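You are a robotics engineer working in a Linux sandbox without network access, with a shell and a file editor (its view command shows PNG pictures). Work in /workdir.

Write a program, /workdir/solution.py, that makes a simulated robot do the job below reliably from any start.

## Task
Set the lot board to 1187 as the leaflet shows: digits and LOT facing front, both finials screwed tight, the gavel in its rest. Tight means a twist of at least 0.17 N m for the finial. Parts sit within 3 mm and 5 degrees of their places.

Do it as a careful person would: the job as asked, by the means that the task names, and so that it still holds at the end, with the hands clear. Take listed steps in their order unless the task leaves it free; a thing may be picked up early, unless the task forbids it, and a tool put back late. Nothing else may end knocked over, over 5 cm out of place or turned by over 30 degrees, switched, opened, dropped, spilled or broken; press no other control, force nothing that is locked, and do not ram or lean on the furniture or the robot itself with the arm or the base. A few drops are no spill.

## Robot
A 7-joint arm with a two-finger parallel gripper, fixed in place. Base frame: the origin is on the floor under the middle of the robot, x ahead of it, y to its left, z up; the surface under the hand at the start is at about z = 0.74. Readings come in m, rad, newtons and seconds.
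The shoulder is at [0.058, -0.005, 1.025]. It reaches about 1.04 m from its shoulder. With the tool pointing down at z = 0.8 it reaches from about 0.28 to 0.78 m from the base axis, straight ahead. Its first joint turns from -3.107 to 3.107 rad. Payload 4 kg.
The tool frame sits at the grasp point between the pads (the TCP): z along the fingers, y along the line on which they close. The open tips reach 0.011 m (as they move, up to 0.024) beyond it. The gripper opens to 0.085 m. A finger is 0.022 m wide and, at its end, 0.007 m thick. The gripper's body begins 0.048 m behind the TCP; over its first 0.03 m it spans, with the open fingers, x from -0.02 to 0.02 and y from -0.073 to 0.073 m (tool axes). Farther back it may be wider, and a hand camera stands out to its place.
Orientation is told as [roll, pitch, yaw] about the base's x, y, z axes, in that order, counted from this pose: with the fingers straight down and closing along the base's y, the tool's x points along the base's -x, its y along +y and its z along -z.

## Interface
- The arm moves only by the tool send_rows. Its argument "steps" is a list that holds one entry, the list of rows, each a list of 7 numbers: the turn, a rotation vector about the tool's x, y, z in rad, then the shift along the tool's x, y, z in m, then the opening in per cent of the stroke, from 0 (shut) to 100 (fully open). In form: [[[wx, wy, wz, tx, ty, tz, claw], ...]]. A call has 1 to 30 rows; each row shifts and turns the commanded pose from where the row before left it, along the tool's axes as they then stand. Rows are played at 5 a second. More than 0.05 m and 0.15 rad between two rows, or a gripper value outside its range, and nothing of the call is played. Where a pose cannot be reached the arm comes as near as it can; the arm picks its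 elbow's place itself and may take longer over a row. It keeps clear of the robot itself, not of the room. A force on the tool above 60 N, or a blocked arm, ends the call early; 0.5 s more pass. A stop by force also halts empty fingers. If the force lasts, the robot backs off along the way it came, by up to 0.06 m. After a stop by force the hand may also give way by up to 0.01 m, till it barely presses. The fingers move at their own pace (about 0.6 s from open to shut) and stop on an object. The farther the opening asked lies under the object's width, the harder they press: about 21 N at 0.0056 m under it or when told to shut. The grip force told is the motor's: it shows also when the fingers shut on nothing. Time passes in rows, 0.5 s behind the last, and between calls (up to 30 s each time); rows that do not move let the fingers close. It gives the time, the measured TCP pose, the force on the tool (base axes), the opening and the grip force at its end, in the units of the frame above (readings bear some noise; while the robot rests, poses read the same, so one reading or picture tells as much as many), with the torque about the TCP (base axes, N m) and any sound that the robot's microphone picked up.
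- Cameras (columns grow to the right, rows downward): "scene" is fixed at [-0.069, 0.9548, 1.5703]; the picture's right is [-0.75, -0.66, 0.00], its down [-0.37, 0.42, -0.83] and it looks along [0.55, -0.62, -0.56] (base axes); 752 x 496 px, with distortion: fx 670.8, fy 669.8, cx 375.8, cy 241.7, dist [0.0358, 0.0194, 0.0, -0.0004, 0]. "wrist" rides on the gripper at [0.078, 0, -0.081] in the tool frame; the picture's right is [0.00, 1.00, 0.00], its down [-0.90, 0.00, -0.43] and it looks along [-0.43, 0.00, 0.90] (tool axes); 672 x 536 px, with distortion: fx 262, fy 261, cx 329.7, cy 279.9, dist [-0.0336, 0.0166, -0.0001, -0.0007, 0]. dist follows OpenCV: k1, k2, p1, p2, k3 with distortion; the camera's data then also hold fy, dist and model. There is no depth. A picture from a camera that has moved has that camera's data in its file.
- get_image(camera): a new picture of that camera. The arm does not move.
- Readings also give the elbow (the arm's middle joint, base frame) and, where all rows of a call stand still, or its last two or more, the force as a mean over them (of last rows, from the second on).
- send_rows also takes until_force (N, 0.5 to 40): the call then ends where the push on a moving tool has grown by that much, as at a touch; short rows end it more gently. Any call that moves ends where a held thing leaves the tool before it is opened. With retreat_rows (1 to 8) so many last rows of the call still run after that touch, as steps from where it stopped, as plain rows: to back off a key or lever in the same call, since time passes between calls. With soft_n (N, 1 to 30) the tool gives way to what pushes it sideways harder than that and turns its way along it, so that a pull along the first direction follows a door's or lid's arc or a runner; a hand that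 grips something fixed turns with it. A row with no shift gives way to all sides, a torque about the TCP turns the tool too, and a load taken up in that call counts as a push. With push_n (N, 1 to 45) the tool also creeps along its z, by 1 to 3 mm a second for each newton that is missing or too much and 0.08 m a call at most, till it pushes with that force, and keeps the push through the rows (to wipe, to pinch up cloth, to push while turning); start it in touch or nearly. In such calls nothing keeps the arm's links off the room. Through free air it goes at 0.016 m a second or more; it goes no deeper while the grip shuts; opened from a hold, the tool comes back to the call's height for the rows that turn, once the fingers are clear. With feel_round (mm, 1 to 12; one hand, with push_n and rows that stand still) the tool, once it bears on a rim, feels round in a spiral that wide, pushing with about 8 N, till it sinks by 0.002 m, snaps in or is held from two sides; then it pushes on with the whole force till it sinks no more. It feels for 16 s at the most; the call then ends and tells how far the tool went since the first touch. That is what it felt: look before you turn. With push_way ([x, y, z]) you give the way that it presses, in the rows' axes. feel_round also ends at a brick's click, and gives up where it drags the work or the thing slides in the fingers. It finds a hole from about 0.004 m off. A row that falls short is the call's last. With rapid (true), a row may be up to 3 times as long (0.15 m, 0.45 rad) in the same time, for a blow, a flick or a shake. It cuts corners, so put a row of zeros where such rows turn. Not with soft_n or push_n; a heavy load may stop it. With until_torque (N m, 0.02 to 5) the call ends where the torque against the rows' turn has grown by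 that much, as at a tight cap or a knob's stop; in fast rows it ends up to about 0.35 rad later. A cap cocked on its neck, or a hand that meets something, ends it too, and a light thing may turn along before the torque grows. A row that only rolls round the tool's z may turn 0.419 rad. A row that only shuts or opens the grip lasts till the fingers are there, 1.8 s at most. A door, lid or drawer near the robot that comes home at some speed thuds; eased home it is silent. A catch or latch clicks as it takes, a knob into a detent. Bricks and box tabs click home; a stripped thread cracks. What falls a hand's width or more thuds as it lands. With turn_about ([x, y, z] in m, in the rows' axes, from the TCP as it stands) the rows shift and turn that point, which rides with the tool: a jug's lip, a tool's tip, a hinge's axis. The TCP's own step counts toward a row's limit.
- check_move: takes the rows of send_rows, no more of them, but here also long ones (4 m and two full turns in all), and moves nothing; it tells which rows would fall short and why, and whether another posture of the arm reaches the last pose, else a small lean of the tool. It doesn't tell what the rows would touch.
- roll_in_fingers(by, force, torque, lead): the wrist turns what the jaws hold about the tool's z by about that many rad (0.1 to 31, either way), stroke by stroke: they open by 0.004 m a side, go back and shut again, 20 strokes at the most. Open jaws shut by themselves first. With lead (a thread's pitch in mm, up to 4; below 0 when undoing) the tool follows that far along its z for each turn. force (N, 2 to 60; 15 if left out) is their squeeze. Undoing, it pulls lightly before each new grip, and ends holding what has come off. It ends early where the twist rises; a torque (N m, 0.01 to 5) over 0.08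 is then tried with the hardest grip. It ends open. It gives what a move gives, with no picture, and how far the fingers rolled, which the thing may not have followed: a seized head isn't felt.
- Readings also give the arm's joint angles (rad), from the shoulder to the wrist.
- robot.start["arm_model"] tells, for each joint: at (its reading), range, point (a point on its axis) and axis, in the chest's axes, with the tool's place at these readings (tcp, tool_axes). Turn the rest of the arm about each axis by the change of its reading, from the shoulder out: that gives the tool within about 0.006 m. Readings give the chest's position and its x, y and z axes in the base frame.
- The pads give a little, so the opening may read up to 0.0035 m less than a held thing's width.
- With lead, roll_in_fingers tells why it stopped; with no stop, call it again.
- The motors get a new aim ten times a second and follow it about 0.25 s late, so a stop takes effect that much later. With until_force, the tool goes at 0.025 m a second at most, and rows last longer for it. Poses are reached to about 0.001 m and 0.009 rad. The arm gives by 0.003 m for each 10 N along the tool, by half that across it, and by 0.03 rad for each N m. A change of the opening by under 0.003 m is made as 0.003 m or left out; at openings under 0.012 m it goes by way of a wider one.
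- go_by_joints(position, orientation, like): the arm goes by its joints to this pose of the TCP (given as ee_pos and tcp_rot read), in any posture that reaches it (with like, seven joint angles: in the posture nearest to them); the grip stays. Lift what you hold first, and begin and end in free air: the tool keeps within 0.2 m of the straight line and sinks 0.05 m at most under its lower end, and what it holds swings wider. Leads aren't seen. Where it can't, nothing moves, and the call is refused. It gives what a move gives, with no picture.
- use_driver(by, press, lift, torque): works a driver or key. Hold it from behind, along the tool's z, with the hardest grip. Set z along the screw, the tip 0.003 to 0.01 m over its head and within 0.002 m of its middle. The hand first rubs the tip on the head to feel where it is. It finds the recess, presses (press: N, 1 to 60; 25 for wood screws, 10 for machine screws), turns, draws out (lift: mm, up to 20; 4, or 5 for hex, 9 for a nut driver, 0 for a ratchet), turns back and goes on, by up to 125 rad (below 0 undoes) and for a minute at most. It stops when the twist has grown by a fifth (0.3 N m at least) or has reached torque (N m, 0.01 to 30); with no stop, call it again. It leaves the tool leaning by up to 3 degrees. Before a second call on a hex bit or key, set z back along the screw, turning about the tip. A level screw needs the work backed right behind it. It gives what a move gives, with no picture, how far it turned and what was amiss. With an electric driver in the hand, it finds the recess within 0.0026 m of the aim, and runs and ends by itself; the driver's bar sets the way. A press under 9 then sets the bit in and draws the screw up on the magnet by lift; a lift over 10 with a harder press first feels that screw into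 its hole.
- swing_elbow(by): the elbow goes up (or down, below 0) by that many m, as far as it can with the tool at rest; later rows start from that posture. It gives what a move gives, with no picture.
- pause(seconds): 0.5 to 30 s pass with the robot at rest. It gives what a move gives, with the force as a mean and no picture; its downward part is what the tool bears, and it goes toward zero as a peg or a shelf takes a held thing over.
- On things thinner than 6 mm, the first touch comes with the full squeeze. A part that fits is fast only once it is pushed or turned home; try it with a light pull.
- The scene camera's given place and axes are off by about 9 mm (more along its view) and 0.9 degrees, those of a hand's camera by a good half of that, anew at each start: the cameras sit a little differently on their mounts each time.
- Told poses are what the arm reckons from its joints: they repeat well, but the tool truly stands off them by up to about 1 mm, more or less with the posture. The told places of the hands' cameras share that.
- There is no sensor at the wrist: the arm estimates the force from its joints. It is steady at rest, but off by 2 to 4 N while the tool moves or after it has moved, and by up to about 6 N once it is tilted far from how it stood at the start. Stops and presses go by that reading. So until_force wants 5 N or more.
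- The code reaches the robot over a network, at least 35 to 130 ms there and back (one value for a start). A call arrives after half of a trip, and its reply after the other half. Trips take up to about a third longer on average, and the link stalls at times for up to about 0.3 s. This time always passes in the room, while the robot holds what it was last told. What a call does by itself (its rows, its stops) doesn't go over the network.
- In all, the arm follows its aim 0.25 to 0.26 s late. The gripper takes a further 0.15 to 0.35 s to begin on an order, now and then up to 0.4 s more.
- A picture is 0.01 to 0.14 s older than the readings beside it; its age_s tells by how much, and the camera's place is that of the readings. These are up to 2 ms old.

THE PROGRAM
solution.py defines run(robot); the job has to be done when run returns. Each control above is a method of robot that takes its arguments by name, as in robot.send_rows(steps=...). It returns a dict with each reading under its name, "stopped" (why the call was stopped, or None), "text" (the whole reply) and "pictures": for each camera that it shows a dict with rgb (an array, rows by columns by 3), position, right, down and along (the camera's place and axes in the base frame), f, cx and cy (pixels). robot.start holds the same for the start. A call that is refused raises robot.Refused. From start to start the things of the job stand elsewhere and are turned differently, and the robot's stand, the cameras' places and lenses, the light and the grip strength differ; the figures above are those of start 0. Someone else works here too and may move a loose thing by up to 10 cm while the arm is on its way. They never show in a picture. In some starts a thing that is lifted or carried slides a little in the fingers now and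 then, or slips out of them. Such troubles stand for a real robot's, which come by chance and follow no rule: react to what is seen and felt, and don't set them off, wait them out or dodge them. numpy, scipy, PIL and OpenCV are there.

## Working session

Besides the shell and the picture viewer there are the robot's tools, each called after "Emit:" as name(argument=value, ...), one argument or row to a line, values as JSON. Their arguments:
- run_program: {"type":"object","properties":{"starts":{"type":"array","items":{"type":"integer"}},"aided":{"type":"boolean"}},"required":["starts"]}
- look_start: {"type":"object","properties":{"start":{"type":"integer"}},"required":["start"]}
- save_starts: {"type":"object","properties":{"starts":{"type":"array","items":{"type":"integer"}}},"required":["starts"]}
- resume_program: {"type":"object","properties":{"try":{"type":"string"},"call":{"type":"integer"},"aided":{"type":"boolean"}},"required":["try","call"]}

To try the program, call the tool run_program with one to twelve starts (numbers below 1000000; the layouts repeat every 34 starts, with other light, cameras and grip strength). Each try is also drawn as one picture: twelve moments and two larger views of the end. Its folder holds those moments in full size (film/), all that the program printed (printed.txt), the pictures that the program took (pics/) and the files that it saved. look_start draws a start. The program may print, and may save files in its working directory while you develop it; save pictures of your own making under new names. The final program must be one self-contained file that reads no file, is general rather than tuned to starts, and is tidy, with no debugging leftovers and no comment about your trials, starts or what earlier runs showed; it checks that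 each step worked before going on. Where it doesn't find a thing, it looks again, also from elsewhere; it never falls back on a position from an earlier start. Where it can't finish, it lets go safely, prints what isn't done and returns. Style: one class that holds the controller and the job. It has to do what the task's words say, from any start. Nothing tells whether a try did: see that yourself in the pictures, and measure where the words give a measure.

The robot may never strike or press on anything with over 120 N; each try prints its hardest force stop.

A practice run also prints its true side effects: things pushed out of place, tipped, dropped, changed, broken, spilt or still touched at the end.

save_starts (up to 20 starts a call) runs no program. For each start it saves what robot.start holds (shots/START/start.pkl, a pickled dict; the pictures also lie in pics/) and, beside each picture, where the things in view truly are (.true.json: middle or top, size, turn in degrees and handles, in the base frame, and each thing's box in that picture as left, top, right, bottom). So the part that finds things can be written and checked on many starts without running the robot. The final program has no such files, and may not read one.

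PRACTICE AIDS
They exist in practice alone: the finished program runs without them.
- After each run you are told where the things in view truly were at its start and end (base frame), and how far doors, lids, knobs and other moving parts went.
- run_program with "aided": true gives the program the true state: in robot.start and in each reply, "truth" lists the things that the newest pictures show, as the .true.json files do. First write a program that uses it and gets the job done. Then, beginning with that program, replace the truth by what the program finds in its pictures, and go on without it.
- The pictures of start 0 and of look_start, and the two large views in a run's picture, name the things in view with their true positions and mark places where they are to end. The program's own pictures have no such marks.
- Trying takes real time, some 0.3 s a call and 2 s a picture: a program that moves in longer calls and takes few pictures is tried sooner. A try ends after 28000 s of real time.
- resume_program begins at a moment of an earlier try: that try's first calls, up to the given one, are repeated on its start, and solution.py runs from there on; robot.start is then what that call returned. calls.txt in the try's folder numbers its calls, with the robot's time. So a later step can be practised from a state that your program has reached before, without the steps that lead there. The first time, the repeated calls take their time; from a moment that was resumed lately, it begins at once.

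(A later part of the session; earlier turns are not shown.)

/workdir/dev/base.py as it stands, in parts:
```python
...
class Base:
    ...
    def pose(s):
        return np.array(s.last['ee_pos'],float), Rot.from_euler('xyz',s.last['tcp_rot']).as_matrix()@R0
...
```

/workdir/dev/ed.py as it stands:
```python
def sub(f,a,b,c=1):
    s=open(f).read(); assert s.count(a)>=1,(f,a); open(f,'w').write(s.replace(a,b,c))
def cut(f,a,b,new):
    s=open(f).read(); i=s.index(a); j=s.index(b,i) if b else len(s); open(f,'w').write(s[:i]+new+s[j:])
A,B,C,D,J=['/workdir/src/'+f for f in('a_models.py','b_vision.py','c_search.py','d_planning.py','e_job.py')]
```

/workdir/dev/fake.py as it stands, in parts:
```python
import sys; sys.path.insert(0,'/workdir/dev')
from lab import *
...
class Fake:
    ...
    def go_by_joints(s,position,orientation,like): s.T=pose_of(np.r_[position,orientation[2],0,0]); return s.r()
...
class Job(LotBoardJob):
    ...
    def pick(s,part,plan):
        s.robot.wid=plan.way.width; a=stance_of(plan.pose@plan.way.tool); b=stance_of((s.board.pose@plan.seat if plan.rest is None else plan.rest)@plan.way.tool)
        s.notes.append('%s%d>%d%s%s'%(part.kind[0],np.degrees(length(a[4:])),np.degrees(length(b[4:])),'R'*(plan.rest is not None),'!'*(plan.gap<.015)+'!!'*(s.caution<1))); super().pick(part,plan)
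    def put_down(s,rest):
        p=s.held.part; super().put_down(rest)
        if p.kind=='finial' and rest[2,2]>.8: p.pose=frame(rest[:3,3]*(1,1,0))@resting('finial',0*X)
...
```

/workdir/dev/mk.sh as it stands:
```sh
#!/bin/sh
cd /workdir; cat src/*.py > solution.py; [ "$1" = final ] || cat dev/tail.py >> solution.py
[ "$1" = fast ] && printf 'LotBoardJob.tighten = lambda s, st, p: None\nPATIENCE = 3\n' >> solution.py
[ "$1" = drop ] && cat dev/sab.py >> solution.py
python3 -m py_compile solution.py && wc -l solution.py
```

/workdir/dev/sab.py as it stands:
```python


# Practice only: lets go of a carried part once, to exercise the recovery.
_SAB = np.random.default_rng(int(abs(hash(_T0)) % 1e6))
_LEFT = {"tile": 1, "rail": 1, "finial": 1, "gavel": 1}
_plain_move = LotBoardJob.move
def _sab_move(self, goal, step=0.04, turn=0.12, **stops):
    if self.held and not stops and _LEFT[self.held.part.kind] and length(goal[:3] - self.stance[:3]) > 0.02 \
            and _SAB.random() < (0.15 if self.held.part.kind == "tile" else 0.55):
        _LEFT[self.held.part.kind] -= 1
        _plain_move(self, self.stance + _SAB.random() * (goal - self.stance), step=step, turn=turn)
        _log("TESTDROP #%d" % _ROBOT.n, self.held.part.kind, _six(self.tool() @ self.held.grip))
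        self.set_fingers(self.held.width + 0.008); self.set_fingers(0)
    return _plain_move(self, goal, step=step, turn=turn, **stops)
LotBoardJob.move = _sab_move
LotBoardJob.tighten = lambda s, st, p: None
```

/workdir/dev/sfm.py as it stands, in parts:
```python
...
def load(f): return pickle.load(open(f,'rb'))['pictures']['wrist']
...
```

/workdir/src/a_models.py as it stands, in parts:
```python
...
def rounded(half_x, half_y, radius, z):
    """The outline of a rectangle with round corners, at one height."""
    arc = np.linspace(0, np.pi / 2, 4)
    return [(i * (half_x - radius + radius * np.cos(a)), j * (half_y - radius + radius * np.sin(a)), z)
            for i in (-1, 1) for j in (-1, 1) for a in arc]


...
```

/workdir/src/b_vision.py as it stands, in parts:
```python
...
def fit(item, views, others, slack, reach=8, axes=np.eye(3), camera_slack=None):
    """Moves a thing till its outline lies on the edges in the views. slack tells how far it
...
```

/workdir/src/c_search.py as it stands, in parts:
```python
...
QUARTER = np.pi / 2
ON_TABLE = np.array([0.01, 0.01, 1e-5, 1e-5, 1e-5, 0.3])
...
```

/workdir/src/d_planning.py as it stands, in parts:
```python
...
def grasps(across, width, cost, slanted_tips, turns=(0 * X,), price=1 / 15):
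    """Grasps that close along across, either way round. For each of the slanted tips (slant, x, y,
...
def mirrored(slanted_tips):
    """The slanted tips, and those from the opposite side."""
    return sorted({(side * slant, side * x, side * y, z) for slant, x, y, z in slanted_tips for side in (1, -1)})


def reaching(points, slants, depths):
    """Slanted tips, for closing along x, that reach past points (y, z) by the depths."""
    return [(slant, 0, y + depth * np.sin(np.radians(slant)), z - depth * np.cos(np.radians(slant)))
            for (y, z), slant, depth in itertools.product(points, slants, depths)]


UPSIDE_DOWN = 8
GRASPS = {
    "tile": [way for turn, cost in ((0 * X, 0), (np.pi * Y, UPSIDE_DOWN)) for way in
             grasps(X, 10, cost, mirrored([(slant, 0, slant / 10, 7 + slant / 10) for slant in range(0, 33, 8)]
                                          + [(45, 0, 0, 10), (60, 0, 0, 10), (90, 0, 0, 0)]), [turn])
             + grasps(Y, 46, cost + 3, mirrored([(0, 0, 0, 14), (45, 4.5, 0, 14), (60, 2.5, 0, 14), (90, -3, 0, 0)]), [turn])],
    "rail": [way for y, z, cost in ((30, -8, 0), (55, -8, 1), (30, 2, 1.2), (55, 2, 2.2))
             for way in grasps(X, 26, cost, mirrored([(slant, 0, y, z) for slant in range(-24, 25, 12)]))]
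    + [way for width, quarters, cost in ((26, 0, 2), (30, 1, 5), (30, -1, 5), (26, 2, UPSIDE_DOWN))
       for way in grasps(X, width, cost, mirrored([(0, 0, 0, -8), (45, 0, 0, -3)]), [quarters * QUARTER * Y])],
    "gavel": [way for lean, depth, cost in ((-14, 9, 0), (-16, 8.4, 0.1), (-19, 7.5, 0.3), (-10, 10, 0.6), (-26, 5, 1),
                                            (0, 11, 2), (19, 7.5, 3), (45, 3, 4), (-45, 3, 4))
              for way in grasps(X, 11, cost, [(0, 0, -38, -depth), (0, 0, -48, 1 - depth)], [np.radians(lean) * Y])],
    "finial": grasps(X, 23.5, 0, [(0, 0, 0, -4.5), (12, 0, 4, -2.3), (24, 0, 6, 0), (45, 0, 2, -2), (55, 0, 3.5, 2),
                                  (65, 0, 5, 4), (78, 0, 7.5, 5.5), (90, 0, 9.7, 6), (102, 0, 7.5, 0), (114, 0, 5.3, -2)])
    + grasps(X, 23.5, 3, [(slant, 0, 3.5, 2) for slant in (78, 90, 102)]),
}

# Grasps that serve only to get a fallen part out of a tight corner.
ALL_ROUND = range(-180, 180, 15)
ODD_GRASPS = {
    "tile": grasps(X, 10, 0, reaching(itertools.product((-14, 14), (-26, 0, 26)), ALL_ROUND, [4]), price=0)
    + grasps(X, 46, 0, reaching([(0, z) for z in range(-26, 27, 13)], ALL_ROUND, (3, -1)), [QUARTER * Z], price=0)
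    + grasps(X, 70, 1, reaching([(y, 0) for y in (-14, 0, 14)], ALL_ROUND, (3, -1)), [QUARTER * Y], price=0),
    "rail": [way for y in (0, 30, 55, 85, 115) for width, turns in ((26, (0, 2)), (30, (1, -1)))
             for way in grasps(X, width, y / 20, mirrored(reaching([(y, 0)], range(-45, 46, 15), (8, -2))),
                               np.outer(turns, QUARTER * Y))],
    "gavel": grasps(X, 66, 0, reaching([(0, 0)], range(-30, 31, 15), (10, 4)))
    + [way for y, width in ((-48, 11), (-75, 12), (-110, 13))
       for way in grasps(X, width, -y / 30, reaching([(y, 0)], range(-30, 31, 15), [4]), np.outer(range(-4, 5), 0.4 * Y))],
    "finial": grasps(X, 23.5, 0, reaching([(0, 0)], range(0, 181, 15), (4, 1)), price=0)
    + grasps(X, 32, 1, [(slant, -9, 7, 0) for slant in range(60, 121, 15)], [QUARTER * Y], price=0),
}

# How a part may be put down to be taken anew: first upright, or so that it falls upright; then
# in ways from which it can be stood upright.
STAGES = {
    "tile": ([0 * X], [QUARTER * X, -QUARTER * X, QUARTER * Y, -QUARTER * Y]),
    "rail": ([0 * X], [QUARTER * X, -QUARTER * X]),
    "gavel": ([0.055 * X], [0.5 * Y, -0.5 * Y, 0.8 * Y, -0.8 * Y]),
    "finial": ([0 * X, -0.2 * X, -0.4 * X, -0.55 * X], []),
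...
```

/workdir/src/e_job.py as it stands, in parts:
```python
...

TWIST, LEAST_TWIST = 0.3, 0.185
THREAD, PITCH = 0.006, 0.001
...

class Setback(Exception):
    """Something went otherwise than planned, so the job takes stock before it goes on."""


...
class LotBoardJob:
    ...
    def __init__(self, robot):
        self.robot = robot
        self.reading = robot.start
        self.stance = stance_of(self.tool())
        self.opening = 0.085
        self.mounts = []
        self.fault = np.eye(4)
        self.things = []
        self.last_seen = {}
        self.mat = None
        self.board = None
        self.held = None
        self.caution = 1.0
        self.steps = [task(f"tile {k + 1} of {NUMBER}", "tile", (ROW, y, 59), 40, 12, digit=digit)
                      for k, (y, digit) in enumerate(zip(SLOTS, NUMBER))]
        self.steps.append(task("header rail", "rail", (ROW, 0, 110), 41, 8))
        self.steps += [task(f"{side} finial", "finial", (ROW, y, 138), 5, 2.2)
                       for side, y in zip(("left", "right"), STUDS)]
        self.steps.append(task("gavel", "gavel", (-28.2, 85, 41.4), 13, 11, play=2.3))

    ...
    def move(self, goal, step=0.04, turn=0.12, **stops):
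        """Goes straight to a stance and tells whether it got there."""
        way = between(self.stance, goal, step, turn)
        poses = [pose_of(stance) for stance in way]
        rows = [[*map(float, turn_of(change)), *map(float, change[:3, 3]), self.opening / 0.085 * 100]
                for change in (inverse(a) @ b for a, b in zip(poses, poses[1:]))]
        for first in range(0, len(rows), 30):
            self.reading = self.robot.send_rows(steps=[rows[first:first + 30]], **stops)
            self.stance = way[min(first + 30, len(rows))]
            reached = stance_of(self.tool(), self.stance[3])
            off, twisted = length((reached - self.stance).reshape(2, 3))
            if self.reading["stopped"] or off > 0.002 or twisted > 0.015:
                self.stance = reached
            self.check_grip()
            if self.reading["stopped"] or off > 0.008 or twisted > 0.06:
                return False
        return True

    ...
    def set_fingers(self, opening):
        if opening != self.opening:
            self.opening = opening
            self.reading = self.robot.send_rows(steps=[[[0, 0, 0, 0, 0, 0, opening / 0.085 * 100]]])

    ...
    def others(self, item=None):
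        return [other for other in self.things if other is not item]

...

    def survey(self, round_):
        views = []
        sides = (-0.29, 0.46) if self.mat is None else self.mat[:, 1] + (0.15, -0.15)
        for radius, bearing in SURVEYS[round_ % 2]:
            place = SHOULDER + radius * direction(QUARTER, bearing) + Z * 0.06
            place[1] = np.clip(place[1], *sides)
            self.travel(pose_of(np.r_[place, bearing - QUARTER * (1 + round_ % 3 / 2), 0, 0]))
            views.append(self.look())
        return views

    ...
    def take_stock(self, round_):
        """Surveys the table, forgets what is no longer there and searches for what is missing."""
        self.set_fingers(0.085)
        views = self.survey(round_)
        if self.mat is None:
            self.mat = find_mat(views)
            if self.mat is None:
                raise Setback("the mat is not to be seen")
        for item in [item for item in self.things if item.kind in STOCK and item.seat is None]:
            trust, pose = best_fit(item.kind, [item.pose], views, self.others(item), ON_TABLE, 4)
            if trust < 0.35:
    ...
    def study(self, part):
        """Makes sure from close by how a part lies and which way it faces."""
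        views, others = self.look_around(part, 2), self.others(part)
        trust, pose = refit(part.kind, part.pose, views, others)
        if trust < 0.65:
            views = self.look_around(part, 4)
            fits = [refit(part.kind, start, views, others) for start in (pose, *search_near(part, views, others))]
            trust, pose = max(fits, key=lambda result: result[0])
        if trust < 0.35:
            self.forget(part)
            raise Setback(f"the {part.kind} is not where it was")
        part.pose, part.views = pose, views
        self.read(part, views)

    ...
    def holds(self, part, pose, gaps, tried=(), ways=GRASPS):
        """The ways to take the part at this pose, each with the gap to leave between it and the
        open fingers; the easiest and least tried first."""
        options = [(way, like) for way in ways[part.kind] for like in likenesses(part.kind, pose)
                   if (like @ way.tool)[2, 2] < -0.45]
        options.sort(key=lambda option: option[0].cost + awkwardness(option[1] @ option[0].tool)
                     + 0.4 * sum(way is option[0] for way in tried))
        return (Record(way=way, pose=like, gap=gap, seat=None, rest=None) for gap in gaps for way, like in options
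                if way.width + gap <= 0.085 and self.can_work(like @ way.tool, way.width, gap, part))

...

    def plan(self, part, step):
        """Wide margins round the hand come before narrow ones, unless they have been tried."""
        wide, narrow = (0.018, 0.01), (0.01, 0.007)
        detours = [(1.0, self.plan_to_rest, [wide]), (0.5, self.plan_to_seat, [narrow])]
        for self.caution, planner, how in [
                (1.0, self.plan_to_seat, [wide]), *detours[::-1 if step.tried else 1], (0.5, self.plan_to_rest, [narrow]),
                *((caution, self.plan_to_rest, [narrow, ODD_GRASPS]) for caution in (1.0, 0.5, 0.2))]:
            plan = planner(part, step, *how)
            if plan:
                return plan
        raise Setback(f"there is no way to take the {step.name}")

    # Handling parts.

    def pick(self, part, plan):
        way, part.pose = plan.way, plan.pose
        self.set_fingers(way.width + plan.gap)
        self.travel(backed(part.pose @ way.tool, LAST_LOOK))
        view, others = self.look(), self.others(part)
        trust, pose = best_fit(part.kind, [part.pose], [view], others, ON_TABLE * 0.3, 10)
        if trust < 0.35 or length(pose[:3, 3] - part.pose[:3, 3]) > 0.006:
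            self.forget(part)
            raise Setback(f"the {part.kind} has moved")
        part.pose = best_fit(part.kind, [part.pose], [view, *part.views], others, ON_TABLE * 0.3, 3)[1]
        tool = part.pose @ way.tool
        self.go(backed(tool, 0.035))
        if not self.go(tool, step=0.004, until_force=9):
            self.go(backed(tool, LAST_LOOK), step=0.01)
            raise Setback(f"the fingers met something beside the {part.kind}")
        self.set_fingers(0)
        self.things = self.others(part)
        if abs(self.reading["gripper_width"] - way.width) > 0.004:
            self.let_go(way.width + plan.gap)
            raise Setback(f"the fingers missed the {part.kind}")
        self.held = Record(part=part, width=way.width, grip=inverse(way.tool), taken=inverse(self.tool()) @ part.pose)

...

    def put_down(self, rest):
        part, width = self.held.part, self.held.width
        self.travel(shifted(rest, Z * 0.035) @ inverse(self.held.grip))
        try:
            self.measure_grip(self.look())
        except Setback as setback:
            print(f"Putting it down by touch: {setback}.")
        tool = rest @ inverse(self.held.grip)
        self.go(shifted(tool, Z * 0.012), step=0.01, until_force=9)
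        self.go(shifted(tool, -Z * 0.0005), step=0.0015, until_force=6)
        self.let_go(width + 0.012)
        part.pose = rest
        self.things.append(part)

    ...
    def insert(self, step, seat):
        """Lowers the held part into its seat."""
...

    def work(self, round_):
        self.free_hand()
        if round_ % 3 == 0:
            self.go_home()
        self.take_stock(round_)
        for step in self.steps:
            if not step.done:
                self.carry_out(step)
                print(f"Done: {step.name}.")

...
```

```bash
cd /workdir && awk 'length > 118 {print FILENAME":"FNR": "$0}' src/*.py; python3 -m pyflakes --version; python3 -m pycodestyle --version; which ruff flake8 black
```

```text
src/a_models.py:109:     base = [rounded(68 - inset, 143 - inset, 4, z) for inset, z in ((0, 8), (0, 20.4), (0.5, 22.2), (1.8, 23.5), (3.6, 24))]
src/d_planning.py:169:              + grasps(Y, 46, cost + 3, mirrored([(0, 0, 0, 14), (45, 4.5, 0, 14), (60, 2.5, 0, 14), (90, -3, 0, 0)]), [turn])],
src/d_planning.py:174:     "gavel": [way for lean, depth, cost in ((-14, 9, 0), (-16, 8.4, 0.1), (-19, 7.5, 0.3), (-10, 10, 0.6), (-26, 5, 1),
src/d_planning.py:178:                                   (65, 0, 5, 4), (78, 0, 7.5, 5.5), (90, 0, 9.7, 6), (102, 0, 7.5, 0), (114, 0, 5.3, -2)])
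src/d_planning.py:193:        for way in grasps(X, width, -y / 30, reaching([(y, 0)], range(-30, 31, 15), [4]), np.outer(range(-4, 5), 0.4 * Y))],
src/e_job.py:11:     [(0.43, 0.35), (0.43, 0.8), (0.6, 0.85), (0.6, 0.55), (0.6, 0.2), (0.6, -0.15), (0.6, -0.5), (0.43, -0.55), (0.43, -0.1)],
src/e_job.py:12:     [(0.43, 0.15), (0.43, 0.6), (0.55, 0.95), (0.61, 0.7), (0.61, 0.38), (0.61, 0.03), (0.61, -0.3), (0.55, -0.7), (0.43, -0.3)],
src/e_job.py:100:         self.reading = self.robot.go_by_joints(position=HOME[:3].tolist(), orientation=[0, 0, HOME[3]], like=HOME_JOINTS)
src/e_job.py:236:         self.fault = self.fault @ fit(self.board, views, self.others(self.board), ON_TABLE, 5, camera_slack=CAMERA_SLACK)
src/e_job.py:424:                 (1.0, self.plan_to_seat, [wide]), *detours[::-1 if step.tried else 1], (0.5, self.plan_to_rest, [narrow]),
python3.13: No module named pyflakes
python3.13: No module named pycodestyle
which: no ruff in (/usr/local/sbin:/usr/local/bin:/usr/sbin:/usr/bin:/sbin:/bin)
which: no flake8 in (/usr/local/sbin:/usr/local/bin:/usr/sbin:/usr/bin:/sbin:/bin)
which: no black in (/usr/local/sbin:/usr/local/bin:/usr/sbin:/usr/bin:/sbin:/bin)
```

```bash
cd /workdir && python3 - <<'EOF'
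import sys,pickle; sys.path.insert(0,'/workdir/dev')
import lab
pickle.dump([{k:[(w.tool,w.width,w.cost) for w in v] for k,v in G.items()} for G in (lab.GRASPS,lab.ODD_GRASPS)],open('/tmp/grasps.pkl','wb'))
from ed import *
sub(A,'''    base = [rounded(68 - inset, 143 - inset, 4, z) for inset, z in ((0, 8), (0, 20.4), (0.5, 22.2), (1.8, 23.5), (3.6, 24))]
''','''    """The felt, the base and the gavel's fork; the posts with their studs; the guides for the tiles."""
    base = [rounded(68 - inset, 143 - inset, 4, z)
            for inset, z in ((0, 8), (0, 20.4), (0.5, 22.2), (1.8, 23.5), (3.6, 24))]
''')
cut(D,'UPSIDE_DOWN = 8','# How a part may be put down','''UPSIDE_DOWN = 8
ALL_ROUND = range(-180, 180, 15)


def tile_grasps():
    """By the faces or by the long edges, from the top or from the bottom."""
    faces = [(slant, 0, slant / 10, 7 + slant / 10) for slant in range(0, 33, 8)]
    faces += [(45, 0, 0, 10), (60, 0, 0, 10), (90, 0, 0, 0)]
    edges = [(0, 0, 0, 14), (45, 4.5, 0, 14), (60, 2.5, 0, 14), (90, -3, 0, 0)]
    ways = []
    for turn, cost in ((0 * X, 0), (np.pi * Y, UPSIDE_DOWN)):
        ways += grasps(X, 10, cost, mirrored(faces), [turn]) + grasps(Y, 46, cost + 3, mirrored(edges), [turn])
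    return ways


def rail_grasps():
    """From the top and beside the middle, so that the camera sees a stud; or at the middle from any side."""
    ways = []
    for y, z, cost in ((30, -8, 0), (55, -8, 1), (30, 2, 1.2), (55, 2, 2.2)):
        ways += grasps(X, 26, cost, mirrored([(slant, 0, y, z) for slant in range(-24, 25, 12)]))
    for width, quarters, cost in ((26, 0, 2), (30, 1, 5), (30, -1, 5), (26, 2, UPSIDE_DOWN)):
        ways += grasps(X, width, cost, mirrored([(0, 0, 0, -8), (45, 0, 0, -3)]), [quarters * QUARTER * Y])
    return ways


def gavel_grasps():
    """By the neck, best with the hand leaning away from the row of tiles."""
    leans = ((-14, 9, 0), (-16, 8.4, 0.1), (-19, 7.5, 0.3), (-10, 10, 0.6), (-26, 5, 1),
             (0, 11, 2), (19, 7.5, 3), (45, 3, 4), (-45, 3, 4))
    return [way for lean, depth, cost in leans
            for way in grasps(X, 11, cost, [(0, 0, -38, -depth), (0, 0, -48, 1 - depth)], [np.radians(lean) * Y])]


def finial_grasps():
    """By the collar; the first way is from straight above."""
    tips = [(0, 0, 0, -4.5), (12, 0, 4, -2.3), (24, 0, 6, 0), (45, 0, 2, -2), (55, 0, 3.5, 2),
            (65, 0, 5, 4), (78, 0, 7.5, 5.5), (90, 0, 9.7, 6), (102, 0, 7.5, 0), (114, 0, 5.3, -2)]
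    return grasps(X, 23.5, 0, tips) + grasps(X, 23.5, 3, [(slant, 0, 3.5, 2) for slant in (78, 90, 102)])


def odd_grasps():
    """Grasps that serve only to get a fallen part out of a tight corner."""
    tile = grasps(X, 10, 0, reaching(itertools.product((-14, 14), (-26, 0, 26)), ALL_ROUND, [4]), price=0)
    tile += grasps(X, 46, 0, reaching([(0, z) for z in range(-26, 27, 13)], ALL_ROUND, (3, -1)), [QUARTER * Z], 0)
    tile += grasps(X, 70, 1, reaching([(y, 0) for y in (-14, 0, 14)], ALL_ROUND, (3, -1)), [QUARTER * Y], 0)
    rail = []
    for y, (width, quarters) in itertools.product((0, 30, 55, 85, 115), ((26, (0, 2)), (30, (1, -1)))):
        tips = mirrored(reaching([(y, 0)], range(-45, 46, 15), (8, -2)))
        rail += grasps(X, width, y / 20, tips, np.outer(quarters, QUARTER * Y))
    gavel = grasps(X, 66, 0, reaching([(0, 0)], range(-30, 31, 15), (10, 4)))
    for y, width in ((-48, 11), (-75, 12), (-110, 13)):
        tips = reaching([(y, 0)], range(-30, 31, 15), [4])
        gavel += grasps(X, width, -y / 30, tips, np.outer(range(-4, 5), 0.4 * Y))
    finial = grasps(X, 23.5, 0, reaching([(0, 0)], range(0, 181, 15), (4, 1)), price=0)
    finial += grasps(X, 32, 1, [(slant, -9, 7, 0) for slant in range(60, 121, 15)], [QUARTER * Y], 0)
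    return {"tile": tile, "rail": rail, "gavel": gavel, "finial": finial}


GRASPS = {"tile": tile_grasps(), "rail": rail_grasps(), "gavel": gavel_grasps(), "finial": finial_grasps()}
ODD_GRASPS = odd_grasps()

''')
sub(D,'''# How a part may be put down to be taken anew: first upright, or so that it falls upright; then
# in ways from which it can be stood upright.''','''# How a part may be put down to be taken anew: first upright or nearly so; then in ways from
# which it can be stood upright, or from which it settles by itself.''')
cut(J,'TWIST, LEAST_TWIST','class Setback','''TWIST, LEAST_TWIST = 0.3, 0.185  # N m
THREAD, PITCH = 0.006, 0.001
WIDE_OPEN = 0.085
LAST_LOOK = 0.055  # How far before a grasp the part is seen for the last time.
HOVER = 0.02  # How far above its guides a held part is lined up.
PATIENCE = 9  # How often a step is begun anew.
HOME = np.array([0.48, 0.1, 1.09, -QUARTER, 0, 0])
HOME_JOINTS = [0.25, 0.3, 0, 1.4, 0, 1.45, 1.35]
SURVEYS = [  # Two tours over the table: distances from the shoulder, and bearings.
    ((0.43, 0.43, 0.6, 0.6, 0.6, 0.6, 0.6, 0.43, 0.43), (0.35, 0.8, 0.85, 0.55, 0.2, -0.15, -0.5, -0.55, -0.1)),
    ((0.43, 0.43, 0.55, 0.61, 0.61, 0.61, 0.61, 0.55, 0.43), (0.15, 0.6, 0.95, 0.7, 0.38, 0.03, -0.3, -0.7, -0.3)),
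]
CAMERA_SLACK = np.array([0.004, 0.004, 0.007, 0.008, 0.008, 0.008])
BOARD_SLACK = np.array([0.003, 0.003, 0.0007, 1e-5, 1e-5, 0.01])
SEAT_SLACK = np.array([0.0004, 0.0004, 0.006, 0.01, 0.01, 0.01])
GRIP_CHANGES = [  # The slack, and the slides and tilts to start from: first the likely, then the rare.
    (np.array([0.0005, 0.001, 0.0008, 0.01, 0.005, 0.01]), (0, 0.003, 0.006, 0.009, 0.012, 0.016), (0,)),
    (np.array([0.003, 0.0003, 0.003, 0.005, 0.1, 0.02]), (0, 0.008), (0, 0.07, -0.07, 0.15, -0.15, 0.3, -0.3)),
]


''')
sub(J,'in SURVEYS[round_ % 2]:','in zip(*SURVEYS[round_ % 2]):')
sub(J,'0.085 * 100','WIDE_OPEN * 100',2)
sub(J,'self.opening = 0.085','self.opening = WIDE_OPEN')
sub(J,'self.set_fingers(0.085)','self.set_fingers(WIDE_OPEN)')
sub(J,'gap <= 0.085','gap <= WIDE_OPEN')
sub(J,'''go_by_joints(position=HOME[:3].tolist(), orientation=[0, 0, HOME[3]], like=HOME_JOINTS)''','''go_by_joints(position=HOME[:3].tolist(), orientation=[0, 0, HOME[3]],
                                               like=HOME_JOINTS)''')
sub(J,'''        self.fault = self.fault @ fit(self.board, views, self.others(self.board), ON_TABLE, 5, camera_slack=CAMERA_SLACK)
''','''        others = self.others(self.board)
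        self.fault = self.fault @ fit(self.board, views, others, ON_TABLE, 5, camera_slack=CAMERA_SLACK)
''')
cut(J,'    def plan(self, part, step):','    # Handling parts.','''    def plan(self, part, step):
        """Wide margins round the hand come before narrow ones, unless they have been tried."""
        wide, narrow = (0.018, 0.01), (0.01, 0.007)
        to_seat, to_rest = self.plan_to_seat, self.plan_to_rest
        out_of_corner = functools.partial(to_rest, ways=ODD_GRASPS)
        second_best = [(to_rest, wide, 1.0), (to_seat, narrow, 0.5)][::-1 if step.tried else 1]
        last_resorts = [(to_rest, narrow, 0.5), *((out_of_corner, narrow, caution) for caution in (1.0, 0.5, 0.2))]
        for planner, gaps, caution in [(to_seat, wide, 1.0), *second_best, *last_resorts]:
            self.caution = caution
            plan = planner(part, step, gaps)
            if plan:
                return plan
        raise Setback(f"there is no way to take the {step.name}")

''')
sub(J,'        if trust < 0.65:\n','        if views and trust < 0.65:\n')
sub(J,'''        self.mounts = []
        self.fault = np.eye(4)
        self.things = []
        self.last_seen = {}
''','''        self.mounts = []  # The hand camera's told place on the tool, from each picture.
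        self.fault = np.eye(4)  # The step from there to its true place.
        self.things = []
        self.last_seen = {}
''')
sub(J,"        self.caution = 1.0\n        self.steps","        self.caution = 1.0  # The share of its margins that the hand keeps.\n        self.steps")
sub(J,'''    def pick(self, part, plan):
''','''    def pick(self, part, plan):
        """Grips a part, after a last look at it from just before the grasp."""
''')
sub(J,'''    def put_down(self, rest):
''','''    def put_down(self, rest):
        """Sets the held part on the table, at this pose."""
''')
sub(J,'''    def work(self, round_):
''','''    def work(self, round_):
        """Takes stock and goes on with the steps that are left."""
''')
sub(J,'''    def survey(self, round_):
''','''    def survey(self, round_):
        """Pictures of the whole table; each round takes them from other places."""
''')
EOF
dev/mk.sh final; python3 - <<'EOF'
import sys,pickle; sys.path.insert(0,'/workdir/dev')
import lab,numpy as np
for old,G in zip(pickle.load(open('/tmp/grasps.pkl','rb')),(lab.GRASPS,lab.ODD_GRASPS)):
    for k in old: print(k,len(old[k]),len(G[k]),all(np.allclose(a[0],w.tool) and a[1]==w.width and abs(a[2]-w.cost)<1e-9 for a,w in zip(old[k],G[k])))
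EOF
awk 'length > 118 {print FILENAME":"FNR": "$0}' src/*.py; python3 dev/fake.py 1 28 16
```

```text
1648 solution.py
tile 88 88 True
rail 104 104 True
gavel 36 36 True
finial 26 26 True
tile 1056 1056 True
rail 1008 1008 True
gavel 290 290 True
finial 62 62 True
1 t0>0 t0>0 t16>15 t0>0 r0>0 f0>0 f34>43R f0>0 g14>13 rows 1016 carry 420 7s
28 t0>0 t0>0 t15>15 t0>0 r0>0!!! f11>55R f0>0 f0>0 g14>13 rows 1103 carry 454 9s
16 t0>0 t0>0 t0>0 t0>0 r0>0 f34>43R f0>0 f34>43R f0>0 g3>3R g10>10R g14>13 rows 1331 carry 585 11s
```

```bash
cd /workdir && ls && wc -l solution.py src/*.py && cat dev/mk.sh && cat dev/tail.py
```

```text
__pycache__
dev
pics
runs
shots
solution.py
src
start0
  1648 solution.py
   218 src/a_models.py
   208 src/b_vision.py
   287 src/c_search.py
   248 src/d_planning.py
   687 src/e_job.py
  3296 total
#!/bin/sh
cd /workdir; cat src/*.py > solution.py; [ "$1" = final ] || cat dev/tail.py >> solution.py
[ "$1" = fast ] && printf 'LotBoardJob.tighten = lambda s, st, p: None\nPATIENCE = 3\n' >> solution.py
[ "$1" = drop ] && cat dev/sab.py >> solution.py
python3 -m py_compile solution.py && wc -l solution.py


import pickle as _pk, time as _tm, traceback as _tb, sys as _sys
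np.set_printoptions(precision=2, suppress=True, linewidth=200)
_LOG = open("log.txt", "w", buffering=1)
def _log(*a): print(*a, file=_LOG)
def _six(T): return np.r_[T[:3, 3] * 1000, np.degrees(turn_of(T))].round(1)
class _Rec:
    def __init__(s, robot):
        s.r = robot; s.start = robot.start; s.Refused = robot.Refused; s.n = 0; s.truth = None
        s.f = open("replies.pkl", "wb"); _pk.dump({k: v for k, v in robot.start.items() if k != "truth"}, s.f)
    def __getattr__(s, name):
        def call(**k):
            try: r = getattr(s.r, name)(**k)
            except s.Refused as e:
                _log("REFUSED", name, e); _pk.dump((name, str(e)), s.f); raise
            s.n += 1
            d = dict(r)
            if name == "get_image":
                d["pictures"] = {c: dict(p, rgb=cv2.imencode(".png", p["rgb"])[1]) for c, p in r["pictures"].items()}
                s.truth = r.get("truth")
            _pk.dump((name, d), s.f); s.f.flush()
            known = ('time', 'ee_pos', 'tcp_rot', 'ft_force', 'moment', 'gripper_width', 'finger_force', 'joint', 'elbow', 'chest', 'truth', 'mean f', 'taken', 'pictures')
            x = ' | '.join(l for l in r['text'].split('\n') if not l.startswith(known))
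            if name != "get_image" and (x or name != "send_rows"): _log("   #%d" % s.n, name, x[:260], r.get("ft_force"), r.get("moment"), r.get("gripper_width"))
            r = dict(r); r.pop("truth", None)
            return r
        return call
_best_fit = best_fit
_ROBOT = None
_detour = detour
def detour(*a):
    w = _detour(*a); _log("DETOUR #%d" % _ROBOT.n, w and np.array(w)); return w
def _err(kind, p):
    T = [u for u in (_ROBOT.truth or []) if kind in u["name"] and "holder" not in u["name"]]
    if not T or kind == "leaflet": return ""
    c = carry(p, {"finial": (0, 0, .009), "gavel": (0, -.0905, 0), "board": (0, 0, .068)}.get(kind, (0, 0, 0)))
    u = min(T, key=lambda u: length(c - u["centre"])); return "ERR %s yaw %s tilt %s" % (((c - u["centre"]) * 1000).round(1), u["yaw"], u["tilt"])
def best_fit(kind, poses, views, others, slack, reach):
    t, p = _best_fit(kind, poses, views, others, slack, reach)
    who = _sys._getframe(1).f_code.co_name
    if who not in ("search", "take_stock") and (who != "measure_grip" or t > 0.4):
        tr = _err(kind, p)
        _log("      fit #%d %s %s %.2f" % (_ROBOT.n, who, kind, t), _six(p), "d", _six(inverse(poses[0]) @ p), tr)
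    return t, p
def _wrap(name, show):
    f = getattr(LotBoardJob, name)
    def g(self, *a, **k):
        try: r = f(self, *a, **k)
        except Setback as e:
            if not getattr(e, "seen", 0): _log("SETBACK #%d in" % _ROBOT.n, name, e); e.seen = 1
            raise
        show(self, r, *a, **k); return r
    setattr(LotBoardJob, name, g)
def _move(s, r, goal, *a, **k):
    if "until_force" in k or not r: _log("      move #%d" % _ROBOT.n, r, (goal[:3] * 1000).round(1), "err", ((stance_of(s.tool(), goal[3]) - goal) * 1000).round(1), s.reading["ft_force"], s.reading["gripper_width"])
_wrap("move", _move)
_wrap("take_stock", lambda s, r, *a: [_log("  stock #%d" % _ROBOT.n, t.kind, t.digit, round(t.clarity, 2), _six(t.pose)) for t in s.things if t.kind != "holder" and t.seat is None])
_wrap("calibrate", lambda s, r, v: _log("calibrated", len(v), _six(s.fault), _six(s.board.pose), "mat", (s.mat - s.board.pose[:2, 3]).ravel()))
_wrap("study", lambda s, r, p: _log("  studied #%d" % _ROBOT.n, p.kind, p.digit, round(p.clarity, 2), _six(p.pose)))
_wrap("plan", lambda s, r, p, st: _log("  plan", st.name, "grasp", (r.way.tool[:3, 3] * 1000).round(0), r.way.tool[:3, 2], "gap", r.gap, "at", stance_of(r.pose @ r.way.tool), "to", "seat" if r.rest is None else "rest", stance_of((s.board.pose @ r.seat if r.rest is None else r.rest) @ r.way.tool)))
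_wrap("pick", lambda s, r, *a: _log("  picked #%d" % _ROBOT.n, s.reading["gripper_width"], s.reading["finger_force"]))
_wrap("carry_out", lambda s, r, st: _log("DONE #%d" % _ROBOT.n, st.name, "t", s.reading["time"], "real", round(_tm.time() - _T0)))
_wrap("measure_grip", lambda s, r, v: _log("      grip #%d %.2f" % (_ROBOT.n, belief(s.held.part, [v], s.things)), _six(s.held.part.pose), "d", _six(inverse(s.held.taken) @ s.held.grip), _err(s.held.part.kind, s.held.part.pose)))
for _n in ("travel", "lift", "choose", "insert", "inspect", "tighten", "put_down", "refit_board", "free_hand", "bring", "work"): _wrap(_n, lambda *a, **k: None)
_T0 = _tm.time()
def run(robot):
    global _ROBOT
    _ROBOT = _Rec(robot)
    try: LotBoardJob(_ROBOT).run()
    except Exception:
        _log(_tb.format_exc()); print(_tb.format_exc()[-300:])
```

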